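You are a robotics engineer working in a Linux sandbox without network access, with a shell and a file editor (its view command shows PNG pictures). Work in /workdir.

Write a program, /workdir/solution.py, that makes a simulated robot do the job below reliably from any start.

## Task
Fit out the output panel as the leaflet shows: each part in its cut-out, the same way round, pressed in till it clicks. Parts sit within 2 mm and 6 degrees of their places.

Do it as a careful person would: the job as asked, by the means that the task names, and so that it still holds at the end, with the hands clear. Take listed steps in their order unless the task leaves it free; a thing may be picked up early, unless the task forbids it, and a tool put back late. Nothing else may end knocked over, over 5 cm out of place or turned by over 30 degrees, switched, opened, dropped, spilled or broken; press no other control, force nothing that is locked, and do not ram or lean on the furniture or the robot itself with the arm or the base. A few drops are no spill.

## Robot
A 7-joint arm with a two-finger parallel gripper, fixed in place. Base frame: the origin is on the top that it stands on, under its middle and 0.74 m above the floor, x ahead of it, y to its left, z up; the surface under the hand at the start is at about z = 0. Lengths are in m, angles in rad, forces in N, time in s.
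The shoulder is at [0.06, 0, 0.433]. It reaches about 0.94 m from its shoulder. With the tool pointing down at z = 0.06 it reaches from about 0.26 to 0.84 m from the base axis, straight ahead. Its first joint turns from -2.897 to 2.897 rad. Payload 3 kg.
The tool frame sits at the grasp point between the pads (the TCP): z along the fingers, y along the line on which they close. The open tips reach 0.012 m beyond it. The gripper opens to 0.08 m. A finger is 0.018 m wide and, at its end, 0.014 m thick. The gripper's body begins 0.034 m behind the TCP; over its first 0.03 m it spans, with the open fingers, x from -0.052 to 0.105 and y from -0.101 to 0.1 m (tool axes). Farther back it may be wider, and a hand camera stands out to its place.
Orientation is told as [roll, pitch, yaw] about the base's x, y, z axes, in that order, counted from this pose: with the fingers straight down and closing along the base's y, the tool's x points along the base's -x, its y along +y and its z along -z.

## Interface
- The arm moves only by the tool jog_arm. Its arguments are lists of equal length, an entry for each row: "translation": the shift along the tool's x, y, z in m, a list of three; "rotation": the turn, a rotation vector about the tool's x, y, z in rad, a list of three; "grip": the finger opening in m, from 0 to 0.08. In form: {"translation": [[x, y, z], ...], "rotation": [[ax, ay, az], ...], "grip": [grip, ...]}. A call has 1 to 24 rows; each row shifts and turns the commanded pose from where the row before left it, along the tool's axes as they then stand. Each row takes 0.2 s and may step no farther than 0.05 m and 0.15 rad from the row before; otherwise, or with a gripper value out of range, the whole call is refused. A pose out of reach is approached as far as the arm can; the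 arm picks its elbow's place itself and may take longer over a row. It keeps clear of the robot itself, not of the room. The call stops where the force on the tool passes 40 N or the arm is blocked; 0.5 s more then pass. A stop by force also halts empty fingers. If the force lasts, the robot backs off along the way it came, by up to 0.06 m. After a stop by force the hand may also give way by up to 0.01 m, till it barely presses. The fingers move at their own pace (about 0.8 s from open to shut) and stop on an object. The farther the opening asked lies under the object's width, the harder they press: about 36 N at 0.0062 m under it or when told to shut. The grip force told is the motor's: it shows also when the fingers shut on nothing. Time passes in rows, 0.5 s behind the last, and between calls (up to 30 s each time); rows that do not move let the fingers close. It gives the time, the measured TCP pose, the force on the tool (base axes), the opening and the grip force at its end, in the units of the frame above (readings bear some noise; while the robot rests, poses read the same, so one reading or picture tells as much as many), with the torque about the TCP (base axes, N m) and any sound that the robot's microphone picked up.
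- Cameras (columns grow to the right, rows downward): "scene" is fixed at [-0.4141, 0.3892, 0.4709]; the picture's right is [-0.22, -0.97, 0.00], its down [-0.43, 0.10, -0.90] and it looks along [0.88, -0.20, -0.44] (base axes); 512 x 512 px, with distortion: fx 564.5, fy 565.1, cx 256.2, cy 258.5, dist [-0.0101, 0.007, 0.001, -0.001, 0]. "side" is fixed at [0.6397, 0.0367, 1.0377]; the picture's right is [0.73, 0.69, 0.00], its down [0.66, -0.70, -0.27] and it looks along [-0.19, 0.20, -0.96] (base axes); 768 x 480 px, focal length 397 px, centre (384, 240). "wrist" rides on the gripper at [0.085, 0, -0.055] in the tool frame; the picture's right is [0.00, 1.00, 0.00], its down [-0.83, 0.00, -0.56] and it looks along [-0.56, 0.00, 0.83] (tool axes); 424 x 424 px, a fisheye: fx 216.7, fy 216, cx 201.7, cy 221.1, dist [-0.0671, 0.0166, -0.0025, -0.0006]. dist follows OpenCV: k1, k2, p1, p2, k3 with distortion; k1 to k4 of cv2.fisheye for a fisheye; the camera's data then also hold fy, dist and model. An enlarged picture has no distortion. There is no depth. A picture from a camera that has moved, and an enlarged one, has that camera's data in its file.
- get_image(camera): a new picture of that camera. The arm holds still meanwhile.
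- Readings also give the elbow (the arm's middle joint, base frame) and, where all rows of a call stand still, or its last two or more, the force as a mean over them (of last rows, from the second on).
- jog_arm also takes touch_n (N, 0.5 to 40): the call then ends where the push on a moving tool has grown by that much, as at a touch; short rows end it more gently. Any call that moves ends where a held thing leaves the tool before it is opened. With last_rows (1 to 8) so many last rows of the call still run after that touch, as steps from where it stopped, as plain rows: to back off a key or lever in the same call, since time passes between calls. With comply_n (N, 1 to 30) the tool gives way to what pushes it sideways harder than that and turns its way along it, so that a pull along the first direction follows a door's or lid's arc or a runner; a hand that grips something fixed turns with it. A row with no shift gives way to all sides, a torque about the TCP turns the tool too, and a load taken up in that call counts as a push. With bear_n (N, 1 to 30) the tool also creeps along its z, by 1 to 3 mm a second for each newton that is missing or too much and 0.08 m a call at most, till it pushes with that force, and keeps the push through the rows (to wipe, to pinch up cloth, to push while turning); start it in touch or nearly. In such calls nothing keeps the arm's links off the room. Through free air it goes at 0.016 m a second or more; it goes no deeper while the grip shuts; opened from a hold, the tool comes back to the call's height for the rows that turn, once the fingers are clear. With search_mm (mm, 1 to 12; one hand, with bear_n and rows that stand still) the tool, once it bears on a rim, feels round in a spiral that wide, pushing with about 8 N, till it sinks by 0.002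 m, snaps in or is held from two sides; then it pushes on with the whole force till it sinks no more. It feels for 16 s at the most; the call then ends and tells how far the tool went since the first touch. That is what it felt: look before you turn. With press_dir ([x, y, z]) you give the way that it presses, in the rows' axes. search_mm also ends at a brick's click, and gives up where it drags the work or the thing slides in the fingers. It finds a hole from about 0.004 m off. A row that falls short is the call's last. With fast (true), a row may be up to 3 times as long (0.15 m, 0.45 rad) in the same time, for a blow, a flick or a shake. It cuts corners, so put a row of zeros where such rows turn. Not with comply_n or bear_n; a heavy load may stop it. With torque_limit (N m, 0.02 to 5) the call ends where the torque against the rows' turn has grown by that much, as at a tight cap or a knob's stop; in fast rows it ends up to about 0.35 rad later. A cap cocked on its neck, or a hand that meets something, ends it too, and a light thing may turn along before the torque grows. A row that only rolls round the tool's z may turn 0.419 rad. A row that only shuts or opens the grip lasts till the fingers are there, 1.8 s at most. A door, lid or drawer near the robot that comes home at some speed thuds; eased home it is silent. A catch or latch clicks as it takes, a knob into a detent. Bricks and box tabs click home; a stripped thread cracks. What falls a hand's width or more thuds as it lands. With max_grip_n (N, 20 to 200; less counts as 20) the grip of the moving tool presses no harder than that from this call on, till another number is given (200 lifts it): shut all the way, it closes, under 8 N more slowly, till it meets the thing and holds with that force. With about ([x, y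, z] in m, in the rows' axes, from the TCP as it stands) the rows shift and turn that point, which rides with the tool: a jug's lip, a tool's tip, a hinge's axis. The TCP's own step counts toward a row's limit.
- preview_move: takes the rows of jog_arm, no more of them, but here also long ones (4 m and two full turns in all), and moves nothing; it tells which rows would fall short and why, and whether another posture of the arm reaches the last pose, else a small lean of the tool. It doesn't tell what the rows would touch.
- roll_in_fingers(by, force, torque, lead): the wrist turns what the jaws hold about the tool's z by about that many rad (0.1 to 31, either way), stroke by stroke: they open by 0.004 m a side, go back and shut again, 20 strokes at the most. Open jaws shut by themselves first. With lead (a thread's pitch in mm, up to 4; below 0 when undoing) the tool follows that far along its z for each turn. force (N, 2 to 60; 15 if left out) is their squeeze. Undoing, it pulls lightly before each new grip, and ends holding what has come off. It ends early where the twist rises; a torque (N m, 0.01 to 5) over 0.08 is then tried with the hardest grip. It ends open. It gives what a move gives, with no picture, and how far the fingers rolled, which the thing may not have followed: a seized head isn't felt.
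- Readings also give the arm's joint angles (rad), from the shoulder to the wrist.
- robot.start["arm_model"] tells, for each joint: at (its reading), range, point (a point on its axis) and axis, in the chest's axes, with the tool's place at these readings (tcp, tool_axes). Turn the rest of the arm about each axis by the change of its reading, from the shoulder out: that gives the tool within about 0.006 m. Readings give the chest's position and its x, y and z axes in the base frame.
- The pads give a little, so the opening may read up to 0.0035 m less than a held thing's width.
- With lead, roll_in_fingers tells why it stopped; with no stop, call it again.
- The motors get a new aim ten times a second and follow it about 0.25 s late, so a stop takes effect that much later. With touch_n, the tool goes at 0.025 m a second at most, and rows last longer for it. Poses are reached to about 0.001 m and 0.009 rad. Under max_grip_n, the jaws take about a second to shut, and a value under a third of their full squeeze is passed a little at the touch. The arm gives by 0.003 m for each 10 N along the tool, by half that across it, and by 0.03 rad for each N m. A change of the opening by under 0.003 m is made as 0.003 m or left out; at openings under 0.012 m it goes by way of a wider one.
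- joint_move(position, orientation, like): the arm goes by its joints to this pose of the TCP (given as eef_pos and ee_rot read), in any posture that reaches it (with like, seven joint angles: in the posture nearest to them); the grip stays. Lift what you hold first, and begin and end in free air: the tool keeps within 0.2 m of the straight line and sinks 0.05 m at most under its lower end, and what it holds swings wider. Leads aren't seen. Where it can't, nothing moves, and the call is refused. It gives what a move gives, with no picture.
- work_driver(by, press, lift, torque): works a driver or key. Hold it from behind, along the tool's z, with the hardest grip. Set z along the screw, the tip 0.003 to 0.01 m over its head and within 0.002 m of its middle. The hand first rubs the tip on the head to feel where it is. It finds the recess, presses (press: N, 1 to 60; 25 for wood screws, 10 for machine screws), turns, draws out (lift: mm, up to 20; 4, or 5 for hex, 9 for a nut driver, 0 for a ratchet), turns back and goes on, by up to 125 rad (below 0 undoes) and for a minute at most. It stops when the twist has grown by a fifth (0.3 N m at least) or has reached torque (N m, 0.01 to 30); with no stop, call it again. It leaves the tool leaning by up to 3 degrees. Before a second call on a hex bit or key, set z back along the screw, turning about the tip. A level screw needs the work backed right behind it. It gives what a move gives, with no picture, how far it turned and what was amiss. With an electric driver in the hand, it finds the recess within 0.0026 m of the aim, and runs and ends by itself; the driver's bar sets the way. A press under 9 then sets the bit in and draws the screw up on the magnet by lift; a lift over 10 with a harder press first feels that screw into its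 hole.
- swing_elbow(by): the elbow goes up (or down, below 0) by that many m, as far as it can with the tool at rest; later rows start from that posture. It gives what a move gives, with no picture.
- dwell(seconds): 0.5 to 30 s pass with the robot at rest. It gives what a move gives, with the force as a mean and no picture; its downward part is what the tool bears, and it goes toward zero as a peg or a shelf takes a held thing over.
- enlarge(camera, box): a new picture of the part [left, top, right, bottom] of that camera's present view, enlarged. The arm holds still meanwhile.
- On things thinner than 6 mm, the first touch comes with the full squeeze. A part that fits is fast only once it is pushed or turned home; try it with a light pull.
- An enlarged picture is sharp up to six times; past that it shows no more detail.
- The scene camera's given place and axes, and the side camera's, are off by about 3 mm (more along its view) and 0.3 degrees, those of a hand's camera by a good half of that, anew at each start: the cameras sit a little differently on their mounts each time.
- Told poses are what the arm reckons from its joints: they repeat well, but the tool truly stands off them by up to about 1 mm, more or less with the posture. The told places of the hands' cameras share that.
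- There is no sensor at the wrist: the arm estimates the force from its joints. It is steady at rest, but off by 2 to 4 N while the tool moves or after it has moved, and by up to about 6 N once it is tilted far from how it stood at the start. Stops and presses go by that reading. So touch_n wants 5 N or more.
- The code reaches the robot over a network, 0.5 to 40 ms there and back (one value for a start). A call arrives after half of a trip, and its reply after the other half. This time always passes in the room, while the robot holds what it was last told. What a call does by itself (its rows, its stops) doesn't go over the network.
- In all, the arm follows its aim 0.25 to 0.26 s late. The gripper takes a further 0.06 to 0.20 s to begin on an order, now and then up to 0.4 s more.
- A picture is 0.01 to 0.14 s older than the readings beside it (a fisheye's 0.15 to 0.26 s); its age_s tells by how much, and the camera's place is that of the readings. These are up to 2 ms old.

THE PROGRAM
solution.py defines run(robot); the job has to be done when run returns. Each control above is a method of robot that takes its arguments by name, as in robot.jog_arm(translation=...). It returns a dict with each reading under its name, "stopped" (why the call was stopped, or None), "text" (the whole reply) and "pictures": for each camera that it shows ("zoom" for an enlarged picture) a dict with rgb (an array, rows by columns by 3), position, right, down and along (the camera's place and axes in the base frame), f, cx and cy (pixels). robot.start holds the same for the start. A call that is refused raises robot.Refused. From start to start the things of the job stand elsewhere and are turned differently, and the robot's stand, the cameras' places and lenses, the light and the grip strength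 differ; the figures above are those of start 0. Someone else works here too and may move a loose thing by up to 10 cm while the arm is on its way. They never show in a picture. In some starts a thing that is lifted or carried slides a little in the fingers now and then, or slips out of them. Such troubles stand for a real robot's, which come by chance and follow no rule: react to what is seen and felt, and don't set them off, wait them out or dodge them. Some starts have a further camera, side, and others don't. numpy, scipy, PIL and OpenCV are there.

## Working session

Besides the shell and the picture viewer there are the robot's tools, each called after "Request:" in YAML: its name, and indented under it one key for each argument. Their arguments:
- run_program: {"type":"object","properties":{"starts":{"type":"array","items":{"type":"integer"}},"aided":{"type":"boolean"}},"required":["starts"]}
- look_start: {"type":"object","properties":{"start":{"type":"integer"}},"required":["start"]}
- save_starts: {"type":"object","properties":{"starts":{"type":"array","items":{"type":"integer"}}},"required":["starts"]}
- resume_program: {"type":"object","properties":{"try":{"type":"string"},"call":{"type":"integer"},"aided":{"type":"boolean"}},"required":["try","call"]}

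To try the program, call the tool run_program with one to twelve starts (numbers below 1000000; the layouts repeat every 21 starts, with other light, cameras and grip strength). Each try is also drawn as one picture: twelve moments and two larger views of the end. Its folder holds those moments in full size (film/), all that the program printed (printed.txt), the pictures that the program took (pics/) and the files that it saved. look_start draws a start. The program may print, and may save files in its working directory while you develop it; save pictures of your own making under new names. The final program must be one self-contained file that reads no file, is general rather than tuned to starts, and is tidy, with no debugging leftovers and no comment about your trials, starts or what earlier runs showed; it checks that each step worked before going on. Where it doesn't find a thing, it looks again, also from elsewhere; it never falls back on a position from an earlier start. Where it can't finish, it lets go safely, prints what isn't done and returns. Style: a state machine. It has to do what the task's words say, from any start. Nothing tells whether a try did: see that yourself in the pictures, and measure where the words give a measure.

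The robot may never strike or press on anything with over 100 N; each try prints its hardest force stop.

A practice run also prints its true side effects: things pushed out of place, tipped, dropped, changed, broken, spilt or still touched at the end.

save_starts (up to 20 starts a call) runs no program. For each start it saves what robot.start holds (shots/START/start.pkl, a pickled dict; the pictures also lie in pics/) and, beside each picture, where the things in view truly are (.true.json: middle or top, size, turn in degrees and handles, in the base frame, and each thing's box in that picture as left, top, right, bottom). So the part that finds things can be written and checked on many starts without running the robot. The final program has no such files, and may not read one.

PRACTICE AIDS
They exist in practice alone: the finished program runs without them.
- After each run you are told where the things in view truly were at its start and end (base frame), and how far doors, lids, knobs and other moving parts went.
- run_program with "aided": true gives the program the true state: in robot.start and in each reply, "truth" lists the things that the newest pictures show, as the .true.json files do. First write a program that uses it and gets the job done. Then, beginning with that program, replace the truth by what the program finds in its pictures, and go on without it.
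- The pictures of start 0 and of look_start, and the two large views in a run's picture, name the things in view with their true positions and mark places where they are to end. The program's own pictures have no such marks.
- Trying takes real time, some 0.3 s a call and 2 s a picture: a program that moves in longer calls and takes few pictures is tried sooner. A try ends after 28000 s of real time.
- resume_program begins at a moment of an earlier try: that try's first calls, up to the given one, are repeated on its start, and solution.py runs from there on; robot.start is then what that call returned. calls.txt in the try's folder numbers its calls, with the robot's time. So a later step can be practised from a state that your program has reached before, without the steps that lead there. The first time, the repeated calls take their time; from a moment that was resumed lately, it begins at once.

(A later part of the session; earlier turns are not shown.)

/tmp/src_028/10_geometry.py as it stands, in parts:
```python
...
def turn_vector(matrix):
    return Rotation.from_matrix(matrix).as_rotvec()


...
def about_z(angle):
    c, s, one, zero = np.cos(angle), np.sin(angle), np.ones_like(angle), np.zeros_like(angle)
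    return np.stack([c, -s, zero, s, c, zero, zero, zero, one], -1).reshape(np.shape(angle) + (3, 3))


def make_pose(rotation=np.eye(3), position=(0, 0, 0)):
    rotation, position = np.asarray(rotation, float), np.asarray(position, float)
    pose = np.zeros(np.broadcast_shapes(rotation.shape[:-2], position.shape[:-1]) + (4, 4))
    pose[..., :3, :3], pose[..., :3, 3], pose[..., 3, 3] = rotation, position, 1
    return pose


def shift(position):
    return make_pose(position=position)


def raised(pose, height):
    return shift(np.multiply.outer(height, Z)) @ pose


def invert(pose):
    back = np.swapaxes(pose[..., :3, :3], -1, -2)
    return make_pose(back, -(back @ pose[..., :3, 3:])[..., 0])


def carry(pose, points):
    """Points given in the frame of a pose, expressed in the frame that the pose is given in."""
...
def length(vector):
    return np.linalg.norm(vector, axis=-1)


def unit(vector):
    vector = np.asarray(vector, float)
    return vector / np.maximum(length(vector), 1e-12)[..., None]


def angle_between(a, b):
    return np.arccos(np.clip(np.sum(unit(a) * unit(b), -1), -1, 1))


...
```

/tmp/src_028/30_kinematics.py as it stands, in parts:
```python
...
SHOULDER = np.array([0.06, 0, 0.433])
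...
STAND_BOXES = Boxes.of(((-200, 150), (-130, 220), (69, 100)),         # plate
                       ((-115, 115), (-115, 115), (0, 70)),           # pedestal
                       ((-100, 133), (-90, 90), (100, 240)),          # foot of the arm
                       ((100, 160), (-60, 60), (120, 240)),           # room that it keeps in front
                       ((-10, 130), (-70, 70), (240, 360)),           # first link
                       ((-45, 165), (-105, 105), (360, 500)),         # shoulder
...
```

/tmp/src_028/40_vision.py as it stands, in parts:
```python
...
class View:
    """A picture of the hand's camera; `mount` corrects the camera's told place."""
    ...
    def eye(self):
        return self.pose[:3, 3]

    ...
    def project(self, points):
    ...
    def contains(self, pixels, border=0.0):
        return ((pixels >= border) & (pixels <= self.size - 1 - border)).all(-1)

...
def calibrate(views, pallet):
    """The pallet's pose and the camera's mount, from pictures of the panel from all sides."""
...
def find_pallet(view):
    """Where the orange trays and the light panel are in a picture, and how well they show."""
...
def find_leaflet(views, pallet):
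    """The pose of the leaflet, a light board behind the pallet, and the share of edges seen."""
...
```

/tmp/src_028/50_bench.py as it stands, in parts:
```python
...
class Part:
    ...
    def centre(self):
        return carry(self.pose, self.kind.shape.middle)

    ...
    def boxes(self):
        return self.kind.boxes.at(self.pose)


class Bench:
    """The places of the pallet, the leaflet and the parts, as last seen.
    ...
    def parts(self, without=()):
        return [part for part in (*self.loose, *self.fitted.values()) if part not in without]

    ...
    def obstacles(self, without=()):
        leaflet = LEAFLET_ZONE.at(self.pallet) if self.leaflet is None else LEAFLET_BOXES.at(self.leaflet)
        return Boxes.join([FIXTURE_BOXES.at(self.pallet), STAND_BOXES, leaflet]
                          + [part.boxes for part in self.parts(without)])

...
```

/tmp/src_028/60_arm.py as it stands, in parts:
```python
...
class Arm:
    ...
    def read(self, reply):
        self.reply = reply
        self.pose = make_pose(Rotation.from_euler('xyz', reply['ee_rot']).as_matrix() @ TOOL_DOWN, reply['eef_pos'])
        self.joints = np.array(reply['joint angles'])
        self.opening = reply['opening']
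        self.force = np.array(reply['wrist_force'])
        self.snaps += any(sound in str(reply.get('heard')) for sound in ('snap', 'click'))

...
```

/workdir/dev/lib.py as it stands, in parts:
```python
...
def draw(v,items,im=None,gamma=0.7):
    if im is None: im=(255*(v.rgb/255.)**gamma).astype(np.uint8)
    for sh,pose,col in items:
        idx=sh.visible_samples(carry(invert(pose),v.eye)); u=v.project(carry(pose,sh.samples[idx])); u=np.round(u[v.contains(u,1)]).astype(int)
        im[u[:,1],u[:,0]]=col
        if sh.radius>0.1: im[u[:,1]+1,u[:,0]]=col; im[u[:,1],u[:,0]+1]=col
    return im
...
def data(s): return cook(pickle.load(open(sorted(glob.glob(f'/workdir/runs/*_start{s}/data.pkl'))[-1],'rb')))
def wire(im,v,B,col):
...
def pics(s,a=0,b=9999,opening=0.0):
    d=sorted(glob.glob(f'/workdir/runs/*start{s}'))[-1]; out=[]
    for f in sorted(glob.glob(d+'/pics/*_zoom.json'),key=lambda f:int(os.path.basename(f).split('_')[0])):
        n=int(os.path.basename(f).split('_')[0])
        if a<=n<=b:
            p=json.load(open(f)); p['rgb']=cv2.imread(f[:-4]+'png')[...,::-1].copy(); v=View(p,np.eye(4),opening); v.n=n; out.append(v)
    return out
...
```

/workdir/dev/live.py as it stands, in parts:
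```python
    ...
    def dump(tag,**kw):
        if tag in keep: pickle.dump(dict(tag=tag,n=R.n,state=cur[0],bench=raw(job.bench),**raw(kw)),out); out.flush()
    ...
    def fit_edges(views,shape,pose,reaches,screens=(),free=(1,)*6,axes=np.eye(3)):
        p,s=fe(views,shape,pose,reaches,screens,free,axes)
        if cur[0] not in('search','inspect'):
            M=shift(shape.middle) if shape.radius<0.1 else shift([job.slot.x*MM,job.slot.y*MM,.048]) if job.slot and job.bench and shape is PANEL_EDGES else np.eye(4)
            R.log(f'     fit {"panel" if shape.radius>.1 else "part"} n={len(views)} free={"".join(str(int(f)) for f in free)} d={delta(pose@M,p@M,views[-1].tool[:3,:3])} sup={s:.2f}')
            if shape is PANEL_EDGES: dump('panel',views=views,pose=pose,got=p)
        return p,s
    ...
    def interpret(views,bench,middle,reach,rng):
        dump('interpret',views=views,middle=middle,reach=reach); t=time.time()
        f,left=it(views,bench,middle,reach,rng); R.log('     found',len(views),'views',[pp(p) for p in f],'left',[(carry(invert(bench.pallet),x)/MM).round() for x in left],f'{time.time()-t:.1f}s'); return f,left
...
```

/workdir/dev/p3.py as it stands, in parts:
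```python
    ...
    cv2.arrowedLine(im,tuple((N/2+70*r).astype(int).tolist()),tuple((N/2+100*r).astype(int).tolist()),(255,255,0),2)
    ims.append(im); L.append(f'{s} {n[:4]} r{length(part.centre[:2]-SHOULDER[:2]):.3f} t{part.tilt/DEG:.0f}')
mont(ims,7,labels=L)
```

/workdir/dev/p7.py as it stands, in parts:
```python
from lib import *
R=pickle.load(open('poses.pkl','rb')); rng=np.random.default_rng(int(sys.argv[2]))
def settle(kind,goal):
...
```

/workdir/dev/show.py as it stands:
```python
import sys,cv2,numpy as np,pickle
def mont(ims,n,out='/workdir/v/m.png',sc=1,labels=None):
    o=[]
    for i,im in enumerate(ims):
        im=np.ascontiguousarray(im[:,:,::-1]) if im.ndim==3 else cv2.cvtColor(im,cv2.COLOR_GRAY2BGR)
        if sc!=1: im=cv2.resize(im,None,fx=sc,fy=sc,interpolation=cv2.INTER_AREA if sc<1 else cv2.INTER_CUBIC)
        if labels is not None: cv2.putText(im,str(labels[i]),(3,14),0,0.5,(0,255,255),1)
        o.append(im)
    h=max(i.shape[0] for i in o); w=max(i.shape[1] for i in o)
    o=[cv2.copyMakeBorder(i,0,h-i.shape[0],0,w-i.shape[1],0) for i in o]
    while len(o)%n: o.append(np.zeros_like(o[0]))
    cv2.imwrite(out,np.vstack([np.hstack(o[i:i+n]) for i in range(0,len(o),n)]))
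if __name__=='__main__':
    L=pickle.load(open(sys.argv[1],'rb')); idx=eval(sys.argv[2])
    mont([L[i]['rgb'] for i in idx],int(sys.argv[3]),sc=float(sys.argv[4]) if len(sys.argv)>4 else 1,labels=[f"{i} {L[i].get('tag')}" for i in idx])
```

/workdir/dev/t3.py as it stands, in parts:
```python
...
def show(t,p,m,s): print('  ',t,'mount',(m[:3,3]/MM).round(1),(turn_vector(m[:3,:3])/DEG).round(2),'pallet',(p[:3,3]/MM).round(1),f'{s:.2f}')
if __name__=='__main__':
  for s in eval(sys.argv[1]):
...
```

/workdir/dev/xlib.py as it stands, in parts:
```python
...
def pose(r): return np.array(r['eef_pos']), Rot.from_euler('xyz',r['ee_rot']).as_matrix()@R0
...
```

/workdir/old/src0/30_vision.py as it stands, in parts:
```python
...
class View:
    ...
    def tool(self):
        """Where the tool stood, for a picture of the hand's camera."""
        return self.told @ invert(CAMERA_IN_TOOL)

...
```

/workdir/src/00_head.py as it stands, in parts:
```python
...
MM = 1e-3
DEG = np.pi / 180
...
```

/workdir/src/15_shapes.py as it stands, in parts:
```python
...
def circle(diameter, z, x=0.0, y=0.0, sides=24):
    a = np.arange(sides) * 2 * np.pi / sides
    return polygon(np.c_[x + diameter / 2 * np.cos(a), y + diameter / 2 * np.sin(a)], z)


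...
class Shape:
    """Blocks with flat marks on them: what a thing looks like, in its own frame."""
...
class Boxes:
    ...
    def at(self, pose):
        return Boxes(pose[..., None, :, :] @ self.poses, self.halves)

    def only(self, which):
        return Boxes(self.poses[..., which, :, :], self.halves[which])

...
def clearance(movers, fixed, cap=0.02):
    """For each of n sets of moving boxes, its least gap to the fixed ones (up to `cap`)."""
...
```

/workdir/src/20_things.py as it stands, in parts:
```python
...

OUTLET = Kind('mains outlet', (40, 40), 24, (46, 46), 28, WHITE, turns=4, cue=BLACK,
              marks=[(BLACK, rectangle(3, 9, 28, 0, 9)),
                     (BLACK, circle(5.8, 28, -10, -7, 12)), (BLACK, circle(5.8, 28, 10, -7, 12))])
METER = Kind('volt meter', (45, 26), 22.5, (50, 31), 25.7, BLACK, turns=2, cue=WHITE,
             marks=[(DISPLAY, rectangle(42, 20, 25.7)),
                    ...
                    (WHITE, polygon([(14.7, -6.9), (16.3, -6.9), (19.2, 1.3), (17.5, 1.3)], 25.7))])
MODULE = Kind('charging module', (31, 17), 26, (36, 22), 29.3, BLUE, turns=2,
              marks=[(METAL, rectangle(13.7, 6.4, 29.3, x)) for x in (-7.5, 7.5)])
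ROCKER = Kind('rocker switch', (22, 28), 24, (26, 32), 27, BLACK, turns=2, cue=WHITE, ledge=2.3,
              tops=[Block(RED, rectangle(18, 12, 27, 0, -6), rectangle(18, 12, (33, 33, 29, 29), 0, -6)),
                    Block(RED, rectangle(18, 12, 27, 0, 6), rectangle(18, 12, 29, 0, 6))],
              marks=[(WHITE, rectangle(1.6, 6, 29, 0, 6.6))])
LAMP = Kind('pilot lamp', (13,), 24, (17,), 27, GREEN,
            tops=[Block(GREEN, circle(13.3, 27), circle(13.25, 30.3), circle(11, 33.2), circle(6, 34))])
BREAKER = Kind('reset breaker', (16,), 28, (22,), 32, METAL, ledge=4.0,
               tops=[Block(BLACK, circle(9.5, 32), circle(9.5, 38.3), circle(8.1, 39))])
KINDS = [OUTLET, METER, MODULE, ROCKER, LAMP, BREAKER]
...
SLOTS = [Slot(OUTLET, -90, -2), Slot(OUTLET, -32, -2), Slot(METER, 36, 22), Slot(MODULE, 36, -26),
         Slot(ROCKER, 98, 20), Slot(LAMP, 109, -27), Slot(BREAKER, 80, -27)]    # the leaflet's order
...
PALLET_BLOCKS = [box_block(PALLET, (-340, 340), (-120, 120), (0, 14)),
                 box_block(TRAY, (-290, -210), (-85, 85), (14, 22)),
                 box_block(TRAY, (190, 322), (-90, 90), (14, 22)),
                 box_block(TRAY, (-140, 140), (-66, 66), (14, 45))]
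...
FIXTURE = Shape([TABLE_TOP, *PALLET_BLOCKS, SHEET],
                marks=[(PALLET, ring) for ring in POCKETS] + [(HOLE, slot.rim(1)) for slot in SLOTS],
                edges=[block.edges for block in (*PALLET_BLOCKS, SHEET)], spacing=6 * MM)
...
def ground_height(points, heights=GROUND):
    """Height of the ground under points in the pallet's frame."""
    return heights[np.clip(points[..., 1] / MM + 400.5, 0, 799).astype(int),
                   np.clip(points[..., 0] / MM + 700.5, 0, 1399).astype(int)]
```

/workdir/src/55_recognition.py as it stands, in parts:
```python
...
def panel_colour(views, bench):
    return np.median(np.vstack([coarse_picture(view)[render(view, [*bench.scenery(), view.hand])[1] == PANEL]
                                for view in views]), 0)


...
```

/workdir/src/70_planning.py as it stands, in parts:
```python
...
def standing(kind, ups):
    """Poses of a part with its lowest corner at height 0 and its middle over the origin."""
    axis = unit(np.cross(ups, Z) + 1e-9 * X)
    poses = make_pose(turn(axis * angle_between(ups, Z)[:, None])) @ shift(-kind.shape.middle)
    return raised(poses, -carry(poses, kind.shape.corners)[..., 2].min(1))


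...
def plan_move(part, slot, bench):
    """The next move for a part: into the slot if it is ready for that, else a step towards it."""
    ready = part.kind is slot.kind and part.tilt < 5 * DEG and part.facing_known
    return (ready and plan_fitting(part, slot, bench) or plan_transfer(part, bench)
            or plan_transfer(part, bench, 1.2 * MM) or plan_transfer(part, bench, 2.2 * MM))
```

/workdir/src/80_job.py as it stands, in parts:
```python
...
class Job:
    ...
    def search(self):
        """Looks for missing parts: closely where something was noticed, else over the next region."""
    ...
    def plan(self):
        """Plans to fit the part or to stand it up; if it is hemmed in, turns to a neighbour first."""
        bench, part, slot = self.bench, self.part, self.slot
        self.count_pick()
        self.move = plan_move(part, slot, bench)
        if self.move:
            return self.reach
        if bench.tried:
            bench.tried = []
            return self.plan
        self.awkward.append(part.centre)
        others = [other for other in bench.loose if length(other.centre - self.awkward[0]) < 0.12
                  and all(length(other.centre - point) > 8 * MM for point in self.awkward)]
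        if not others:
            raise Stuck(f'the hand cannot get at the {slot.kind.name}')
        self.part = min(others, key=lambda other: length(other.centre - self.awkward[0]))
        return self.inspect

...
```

View /workdir/v/m.png

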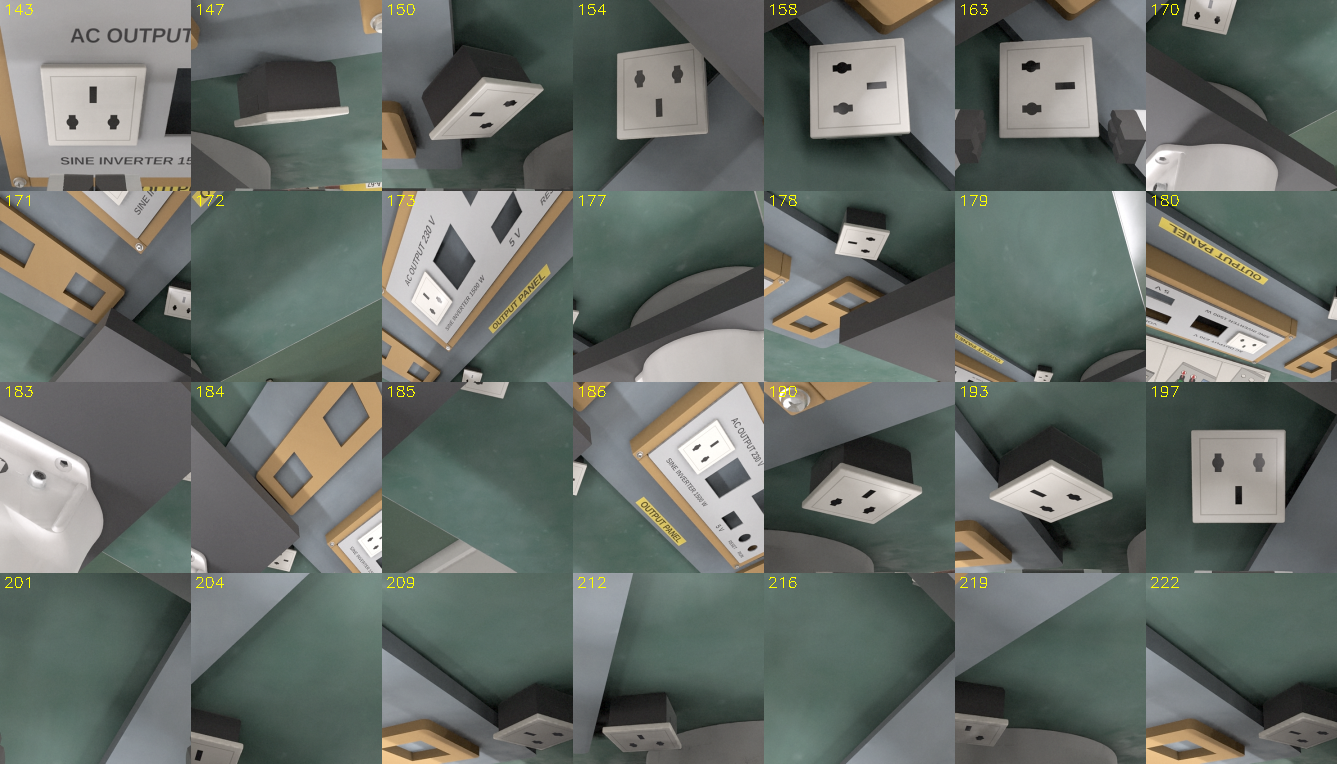

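View /workdir/runs/029_start138/film.png

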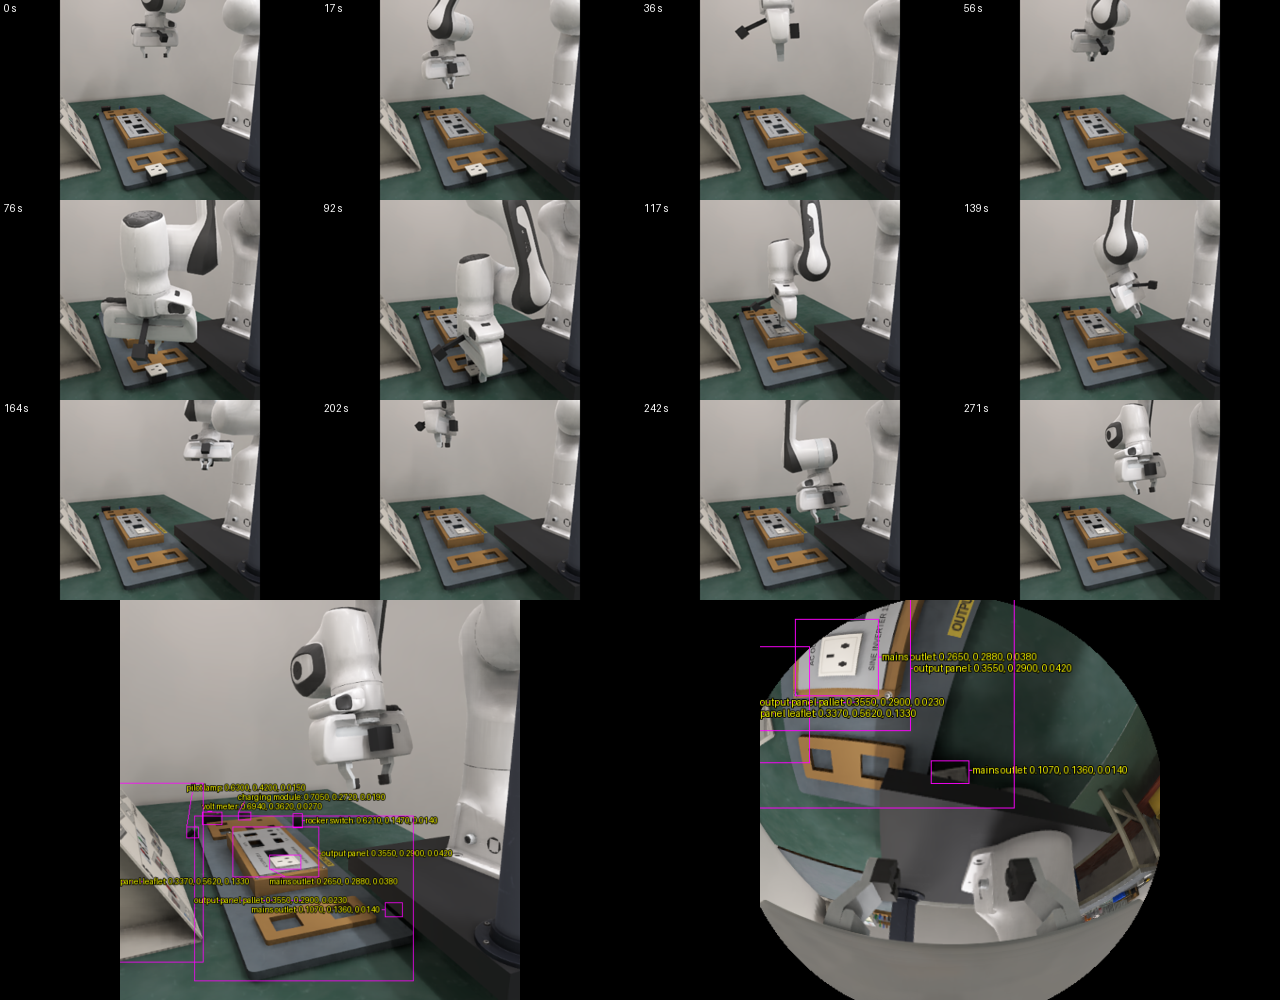

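```bash
cd /workdir; cat > dev/mv.py <<'E'
import re,glob,numpy as np
for f in sorted(glob.glob('/workdir/runs/0[12][2-9]*/log.txt')):
    L=open(f).read().split('\n'); ev=[]
    for i,l in enumerate(L):
        if 'still_there False' in l:
            h=[x for x in L[:i] if x.startswith('== reach')][-1]; m=re.search(r'(\w+)\((\S+) t(\d+)',h); p=np.array(eval(m[2]))
            nth=sum('still_there' in x for x in L[max(j for j in range(i) if L[j].startswith('== reach')):i+1])
            nx=[x for x in L[i:] if x.startswith('== plan')]
            if nx:
                n=re.search(r'(\w+)\((\S+) t(\d+)',nx[0]); q=np.array(eval(n[2])); d=np.linalg.norm((q-p)[:2])
                if d>15: print(f.split('/')[3],m[1],p.round(),'t'+m[3],'->',n[1],q.round(),'t'+n[3],f'd={d:.0f} dir={np.degrees(np.arctan2(*(q-p)[1::-1])):.0f} glance{nth}')
E
python dev/mv.py; ls runs/*/log.txt | wc -l
```

```text
014_start45 meter [ 284. -132.   22.] t32 -> meter [ 338. -195.   12.] t1 d=83 dir=-50 glance1
015_start43 module [ 132. -158.   10.] t83 -> module [  38. -178.   10.] t83 d=97 dir=-169 glance1
018_start70 outlet [-185. -131.   24.] t26 -> outlet [-122. -145.   14.] t0 d=64 dir=-12 glance1
022_start85 lamp [283. 158.   7.] t85 -> lamp [343. 132.   7.] t86 d=65 dir=-23 glance2
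022_start92 outlet [-157. -146.   22.] t82 -> outlet [-214. -182.   21.] t82 d=68 dir=-147 glance1
023_start96 switch [ 152. -235.   15.] t85 -> switch [  68. -235.   15.] t84 d=83 dir=-180 glance1
028_start107 module [ 342. -142.   14.] t179 -> module [ 335. -236.   15.] t180 d=94 dir=-95 glance1
028_start112 module [352. -57.  15.] t49 -> module [416. -64.   9.] t83 d=64 dir=-5 glance1
101
```

```bash
cd /workdir/dev; export OMP_NUM_THREADS=1 OPENBLAS_NUM_THREADS=1; cat > mc.py <<'E'
"""Monte Carlo of moved parts: python mc.py make N | python mc.py plan a b"""
from lib import *
R=pickle.load(open('poses.pkl','rb'))
LIE={'mains outlet':82,'volt meter':83,'charging module':83.5,'rocker switch':85,'pilot lamp':85.5,'reset breaker':84}
_D={}
def scene(s,k):
    if s not in _D: D=data(s); _D[s]=(D['pallet'],D['leaflet'],[t['name'] for t,V in D['parts']])
    P,L,N=_D[s]; b=Bench(P); b.leaflet=L; parts=sorted([Part(BYNAME[n],p,True) for n,p in zip(N,R[s])],key=lambda p:KINDS.index(p.kind))
    b.fitted={sl:Part(sl.kind,P@sl.seat) for sl in SLOTS[:k]}; b.loose=parts[k:]; return b,parts[k]
def rest(kind,up,yaw,xy,b):
    t=angle_between(up,Z)/DEG
    if t<40: up=Z
    elif t>150: up=-Z if kind is not ROCKER else up
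    else:
        h=unit(up*(1-Z))
        if not kind.round: h=np.round(h*0.71/np.abs(h).max())
        a=LIE[kind.name]*DEG; up=np.sin(a)*unit(h)+np.cos(a)*Z
    p=shift([*xy,0])@make_pose(about_z(yaw))@standing(kind,up[None])[0]
    g=ground_height(carry(invert(b.pallet)@p,kind.shape.corners))
    if np.ptp(g)>0 or g[0]>0.03: return None
    return raised(p,float(g[0]))
if __name__=='__main__':
  if sys.argv[1]=='make':
    rng=np.random.default_rng(1); C=[]
    while len(C)<int(sys.argv[2]):
        s=int(rng.choice(list(R))); k=int(rng.integers(7)); b,part=scene(s,k)
        for _ in range(30):
            a=rng.uniform(0,7); xy=part.centre[:2]+rng.uniform(.06,.1)*np.array([np.cos(a),np.sin(a)])
            p=rest(part.kind,part.pose[2,:3],rng.uniform(0,7),xy,b)
            if p is None or abs(carry(invert(b.pallet),p[:3,3])[1])>.36: continue
            if clearance(part.kind.boxes.at(raised(p,.003)[None]),b.obstacles([part]))[0]>0.001: C.append((s,k,p)); break
    pickle.dump(C,open('mc.pkl','wb'))
  else:
    C=pickle.load(open('mc.pkl','rb')); bad=[]
    for i in range(int(sys.argv[2]),int(sys.argv[3])):
        s,k,p=C[i]; b,part=scene(s,k); part.pose=p; t=time.time(); m=plan_move(part,SLOTS[k],b)
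        if not m:
            b.loose=[part]; m2=plan_move(part,SLOTS[k],b)
            print(i,s,part.kind.name.split()[-1],f't{part.tilt/DEG:.0f}','base',(part.centre/MM).round(),'pal',(carry(invert(b.pallet),part.centre)/MM).round()[:2],f'reach {length(part.centre-SHOULDER):.3f}','neighbour' if m2 else '',f'{time.time()-t:.0f}s',flush=True)
E
python mc.py make 600; (python mc.py plan 0 300 > o1.txt &) ; timeout 560 python mc.py plan 300 600 > o2.txt; cat o1.txt o2.txt
```

```text
14 8 switch t85 base [926. 129.  12.] pal [421. -11.] reach 0.971  9s
32 18 meter t0 base [921.  95.  13.] pal [417. -45.] reach 0.963  5s
36 1 switch t0 base [764. 410.  16.] pal [259. 221.] reach 0.915  4s
50 2 switch t170 base [ 841. -434.   14.] pal [446.  97.] reach 0.986  10s
51 14 switch t0 base [854. 332.  16.] pal [348. 144.] reach 0.956  8s
62 14 switch t0 base [847. 360.  16.] pal [341. 172.] reach 0.961  8s
66 8 meter t0 base [741. 368.  13.] pal [236. 228.] reach 0.881  3s
67 4 meter t83 base [ 866. -331.   14.] pal [441.  88.] reach 0.967  9s
72 13 switch t85 base [ 402. -798.   12.] pal [394. 161.] reach 0.965  10s
102 14 lamp t86 base [955. 141.   8.] pal [450. -46.] reach 1.001  8s
139 1 switch t0 base [753. 406.  16.] pal [248. 216.] reach 0.904  4s
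140 13 switch t85 base [ 293. -840.   12.] pal [435.  52.] reach 0.968  11s
157 18 module t180 base [937. 230.  15.] pal [433.  90.] reach 0.999  13s
165 7 switch t85 base [869. 405.  12.] pal [416. 113.] reach 0.998  10s
169 4 meter t83 base [ 898. -260.   14.] pal [413. 161.] reach 0.972  8s
171 1 lamp t86 base [780. 419.   8.] pal [275. 230.] reach 0.935  6s
174 18 module t180 base [948. 220.  15.] pal [443.  80.] reach 1.006  13s
187 1 lamp t86 base [883. 354.   8.] pal [378. 165.] reach 0.992  8s
207 7 module t84 base [901. 202.  10.] pal [446. -90.] reach 0.963  10s
213 19 switch t0 base [816. 474.  16.] pal [411. 183.] reach 0.984  10s
217 8 switch t85 base [919. 200.  12.] pal [414.  60.] reach 0.978  10s
227 18 module t180 base [882. 291.  15.] pal [378. 151.] reach 0.967  12s
245 14 lamp t86 base [949. 214.   8.] pal [444.  27.] reach 1.009  9s
257 13 module t84 base [ 237. -850.   10.] pal [446.  -4.] reach 0.966  10s
276 6 module t84 base [907. 215.  17.] pal [452.  25.] reach 0.968  13s
327 19 switch t0 base [714. 525.  16.] pal [310. 235.] reach 0.936  5s
342 14 switch t0 base [768. 412.  16.] pal [262. 223.] reach 0.919  4s
343 1 breaker t84 base [906. 113.  10.] pal [401. -76.] reach 0.953  9s
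354 2 switch t170 base [ 795. -469.   14.] pal [439.  40.] reach 0.967  10s
367 10 switch t85 base [886. 262.  15.] pal [431. -30.] reach 0.962  11s
369 7 switch t85 base [828. 470.  12.] pal [375. 178.] reach 0.994  8s
371 4 meter t83 base [ 894. -304.   14.] pal [441. 128.] reach 0.982  9s
379 7 switch t85 base [831. 486.  12.] pal [378. 195.] reach 1.004  8s
380 9 meter t0 base [842. 378.  13.] pal [337. 188.] reach 0.965  6s
382 14 lamp t86 base [928. 256.   8.] pal [422.  69.] reach 1.000  8s
389 14 switch t0 base [829. 351.  16.] pal [323. 163.] reach 0.942  7s
446 21 breaker t84 base [601. 515.  10.] pal [196. 225.] reach 0.858  9s
448 8 meter t0 base [771. 368.  13.] pal [266. 228.] reach 0.904  4s
456 18 module t180 base [886. 286.  15.] pal [381. 146.] reach 0.969  13s
472 9 meter t0 base [746. 399.  13.] pal [241. 208.] reach 0.898  3s
479 3 module t180 base [891. 256.  15.] pal [436.  15.] reach 0.965  13s
492 7 module t84 base [890. 274.  10.] pal [436. -18.] reach 0.971  9s
506 10 switch t85 base [890. 323.  15.] pal [436.  32.] reach 0.984  11s
512 10 switch t85 base [904. 239.  15.] pal [449. -52.] reach 0.971  11s
515 7 switch t85 base [864. 344.  12.] pal [410.  52.] reach 0.970  11s
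532 7 switch t85 base [777. 464.  12.] pal [323. 173.] reach 0.952  6s
540 14 switch t0 base [832. 337.  16.] pal [326. 149.] reach 0.940  7s
550 7 switch t85 base [748. 455.  12.] pal [295. 163.] reach 0.926  5s
553 13 module t84 base [ 186. -853.   10.] pal [448. -55.] reach 0.960  10s
579 18 lamp t86 base [932. 123.   8.] pal [427. -17.] reach 0.977  8s
584 2 switch t170 base [ 800. -444.   14.] pal [424.  61.] reach 0.959  11s
590 9 meter t0 base [860. 361.  13.] pal [355. 171.] reach 0.973  6s
593 7 module t84 base [889. 266.  10.] pal [435. -26.] reach 0.968  9s
595 1 lamp t86 base [849. 353.   8.] pal [344. 164.] reach 0.964  7s
```

```bash
cd /workdir/dev; export OMP_NUM_THREADS=1 OPENBLAS_NUM_THREADS=1; cat > k2.py <<'E'
from lib import *
def setup(s):
    d=sorted(glob.glob(f'/workdir/runs/029_start{s}'))[-1]
    f=sorted(glob.glob(d+'/pics/*_wrist.json'))[1]; p=json.load(open(f)); p['rgb']=cv2.imread(f[:-4]+'png')[...,::-1].copy(); v=View(p,np.eye(4),0.0)
    P0,score=find_pallet(v); P,sup=fit_edges([v],FIXTURE,P0,(10,7,5,4),free=(1,1,0,0,0,1))
    V=[]
    for f in sorted(glob.glob(d+'/pics/0*_zoom.json'))[:12]:
        p=json.load(open(f)); p['rgb']=cv2.imread(f[:-4]+'png')[...,::-1].copy(); V.append(View(p,np.eye(4),0.0))
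    b=Bench(P); b.leaflet,ls=find_leaflet(V[:4],P); b.pallet,m,su=calibrate(V[4:12],P); b.white=panel_colour(V[4:12],b); print(ls,su)
    return b,m
if __name__=='__main__':
  out={}
  for s,nf,pt,a in ((127,5,[.843,.326,.008],552),(138,1,[.107,.136,.014],246)):
    b,m=setup(s); b.fitted={sl:Part(sl.kind,b.pallet@sl.seat) for sl in SLOTS[:nf]}
    V=pics(s,a,999,0.05)
    for v in V: v.pose=v.told@m
    f,left=interpret(V,b,np.array(pt),(45,45),np.random.default_rng(0)); print([(p.kind.name,p.centre,p.tilt/DEG,p.pose[:3,2],p.facing_known) for p in f])
    out[s]=dict(pallet=b.pallet,leaflet=b.leaflet,white=b.white,mount=m,nf=nf,kind=f[0].kind.name,pose=f[0].pose)
    if s==138:
        ims=[wire(draw(v,[(f[0].kind.shape,f[0].pose,(255,0,0))]),v,STAND_BOXES.only([0,1]),(0,255,255)) for v in V]; mont(ims,3)
  pickle.dump(out,open('hard.pkl','wb'))
E
python k2.py
```

```text
0.3997739926070167 0.9358154594704771
[('pilot lamp', array([0.842, 0.325, 0.008]), np.float64(85.36016717806064), array([-0.983, -0.164,  0.081]), True)]
0.6654664478744996 0.8314002791400519
[('mains outlet', array([0.106, 0.135, 0.013]), np.float64(0.2594385682523135), array([0.004, 0.001, 1.   ]), np.True_)]
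```

View /workdir/v/m.png

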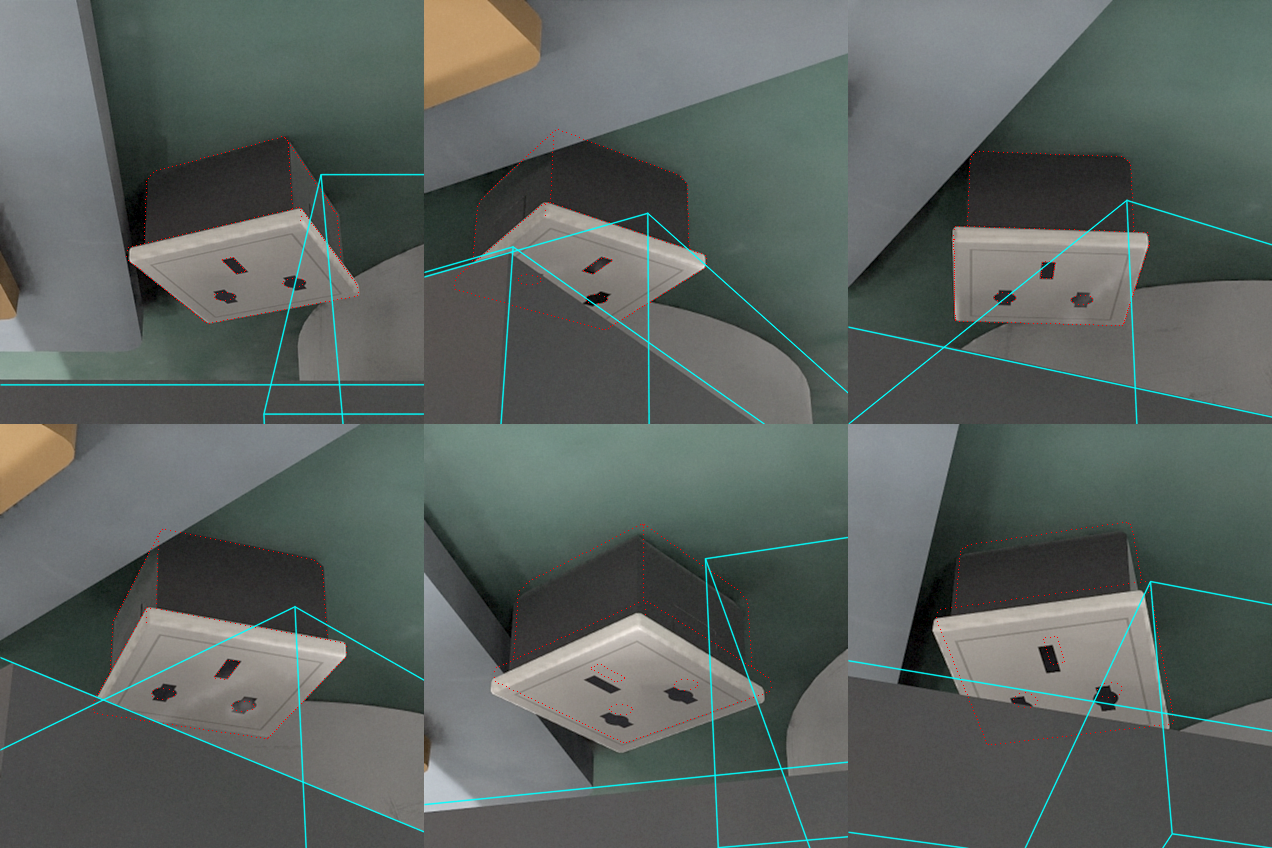

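```bash
cd /workdir/dev; export OMP_NUM_THREADS=1 OPENBLAS_NUM_THREADS=1; cat > k3.py <<'E'
from lib import *
H=pickle.load(open('hard.pkl','rb'))[138]; m=H['mount']; print('mount',m[:3,3]/MM,turn_vector(m[:3,:3])/DEG)
V=pics(138,170,999,0.05)
for v in V: v.pose=v.told@m
for v in V[-6:]:
    p,s=fit_edges([v],OUTLET.shape,H['pose'],(4,3,2,1,.7),(),(1,1,0,0,0,0)); print(v.n,(p-H['pose'])[:3,3]/MM,s,'tilt',angle_between(v.tool[:3,2],-Z)/DEG,v.tool[:3,0],v.eye)
W=[v for v in V if v.n in(170,177,190,212,219,248)]
ims=[]
for v in W:
    im=(255*(v.rgb/255.)**.5).astype(np.uint8)
    for r,z,c in((115,0,(255,0,0)),(110,12,(0,255,0)),(100,12,(0,255,255))):
        p=circle(2*r,z,sides=200); p=p[(p-v.eye)@v.pose[:3,2]>.02]; u=np.round(v.project(p)).astype(int)
        for x in u[v.contains(u,1)]: cv2.circle(im,tuple(int(a) for a in x),1,c,-1)
    ims.append(im)
mont(ims,3)
E
python k3.py
```

```text
mount [-1.169  0.585  2.241] [-0.06  -0.008  0.094]
248 [-0.137 -0.339  0.   ] 0.8951146892261076 tilt 25.911431558953662 [ 0.899  0.003 -0.437] [0.29  0.146 0.114]
252 [0.002 0.207 0.   ] 0.66241778500344 tilt 25.741147704208164 [ 0.449  0.781 -0.434] [0.233 0.329 0.142]
255 [-0.111  0.116  0.   ] 0.8942854878047416 tilt 25.59282141657628 [ 0.78   0.452 -0.432] [0.311 0.252 0.142]
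258 [ 0.428  0.131 -0.   ] 0.8563030648545469 tilt 25.887238859737153 [ 0.634  0.638 -0.437] [0.254 0.285 0.135]
264 [-4.419  2.353  0.   ] 0.618238017416462 tilt 25.767223111816943 [ 0.87  -0.233 -0.435] [0.31  0.081 0.135]
267 [-2.833  0.254  0.   ] 0.6097492417727177 tilt 13.63951949871281 [ 0.939  0.249 -0.236] [0.281 0.182 0.177]
```

View /workdir/v/m.png

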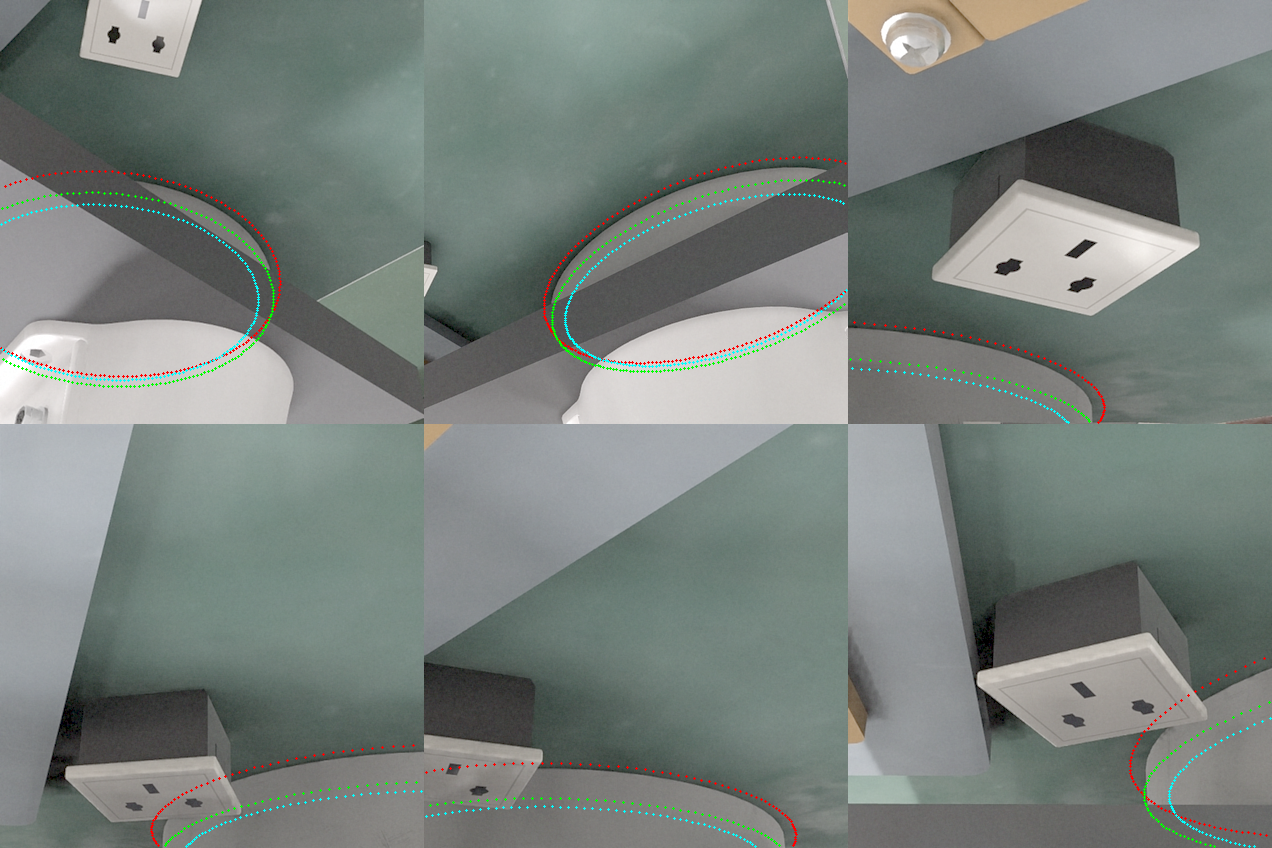

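```bash
cd /workdir/dev; export OMP_NUM_THREADS=1 OPENBLAS_NUM_THREADS=1; cat > k3.py <<'E'
from lib import *
H=pickle.load(open('hard.pkl','rb'))[138]; m=H['mount']
V=pics(138,170,999,0.05)
for v in V: v.pose=v.told@m
F=Shape(FIXTURE.blocks,edges=[b.edges for b in PALLET_BLOCKS],spacing=1.5*MM)
ims=[]
for v in V[-6:]:
    ims.append(draw(v,[(F,H['pallet'],(255,0,0)),(OUTLET.shape,H['pose'],(0,255,0))],gamma=.5))
mont(ims,3)
for n in (258,264,267): print({k:v for k,v in json.load(open(f'/workdir/runs/029_start138/pics/{n}_zoom.json')).items()})
E
python k3.py; sed -n 222,236p ../runs/029_start138/calls.txt
```

```text
{'position': [0.2569, 0.2856, 0.1353], 'right': [0.7076, -0.7065, -0.0042], 'down': [-0.3494, -0.3551, 0.8671], 'along': [-0.6141, -0.6121, -0.4982], 'f': 1022.0, 'cx': 207.9, 'cy': 214.8, 'age_s': 0.177}
{'position': [0.3123, 0.079, 0.1361], 'right': [-0.2597, -0.9657, -0.0024], 'down': [-0.4834, 0.1278, 0.8661], 'along': [-0.836, 0.2261, -0.5], 'f': 1017.3, 'cx': 205.0, 'cy': 214.7, 'age_s': 0.183}
{'position': [0.2829, 0.1818, 0.1782], 'right': [0.255, -0.9669, -0.0033], 'down': [-0.6479, -0.1735, 0.7416], 'along': [-0.7177, -0.187, -0.6708], 'f': 1034.8, 'cx': 205.2, 'cy': 209.9, 'age_s': 0.155}
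222 248.9 s joint_move
223 249.9 s dwell
224 249.9 s enlarge
225 252.2 s joint_move
226 253.2 s dwell
227 253.3 s enlarge
228 254.8 s joint_move
229 257.6 s joint_move
230 260.4 s joint_move
231 261.4 s dwell
232 261.4 s enlarge
233 263.4 s joint_move
234 264.4 s dwell
235 264.4 s enlarge
236 270.8 s jog_arm
```

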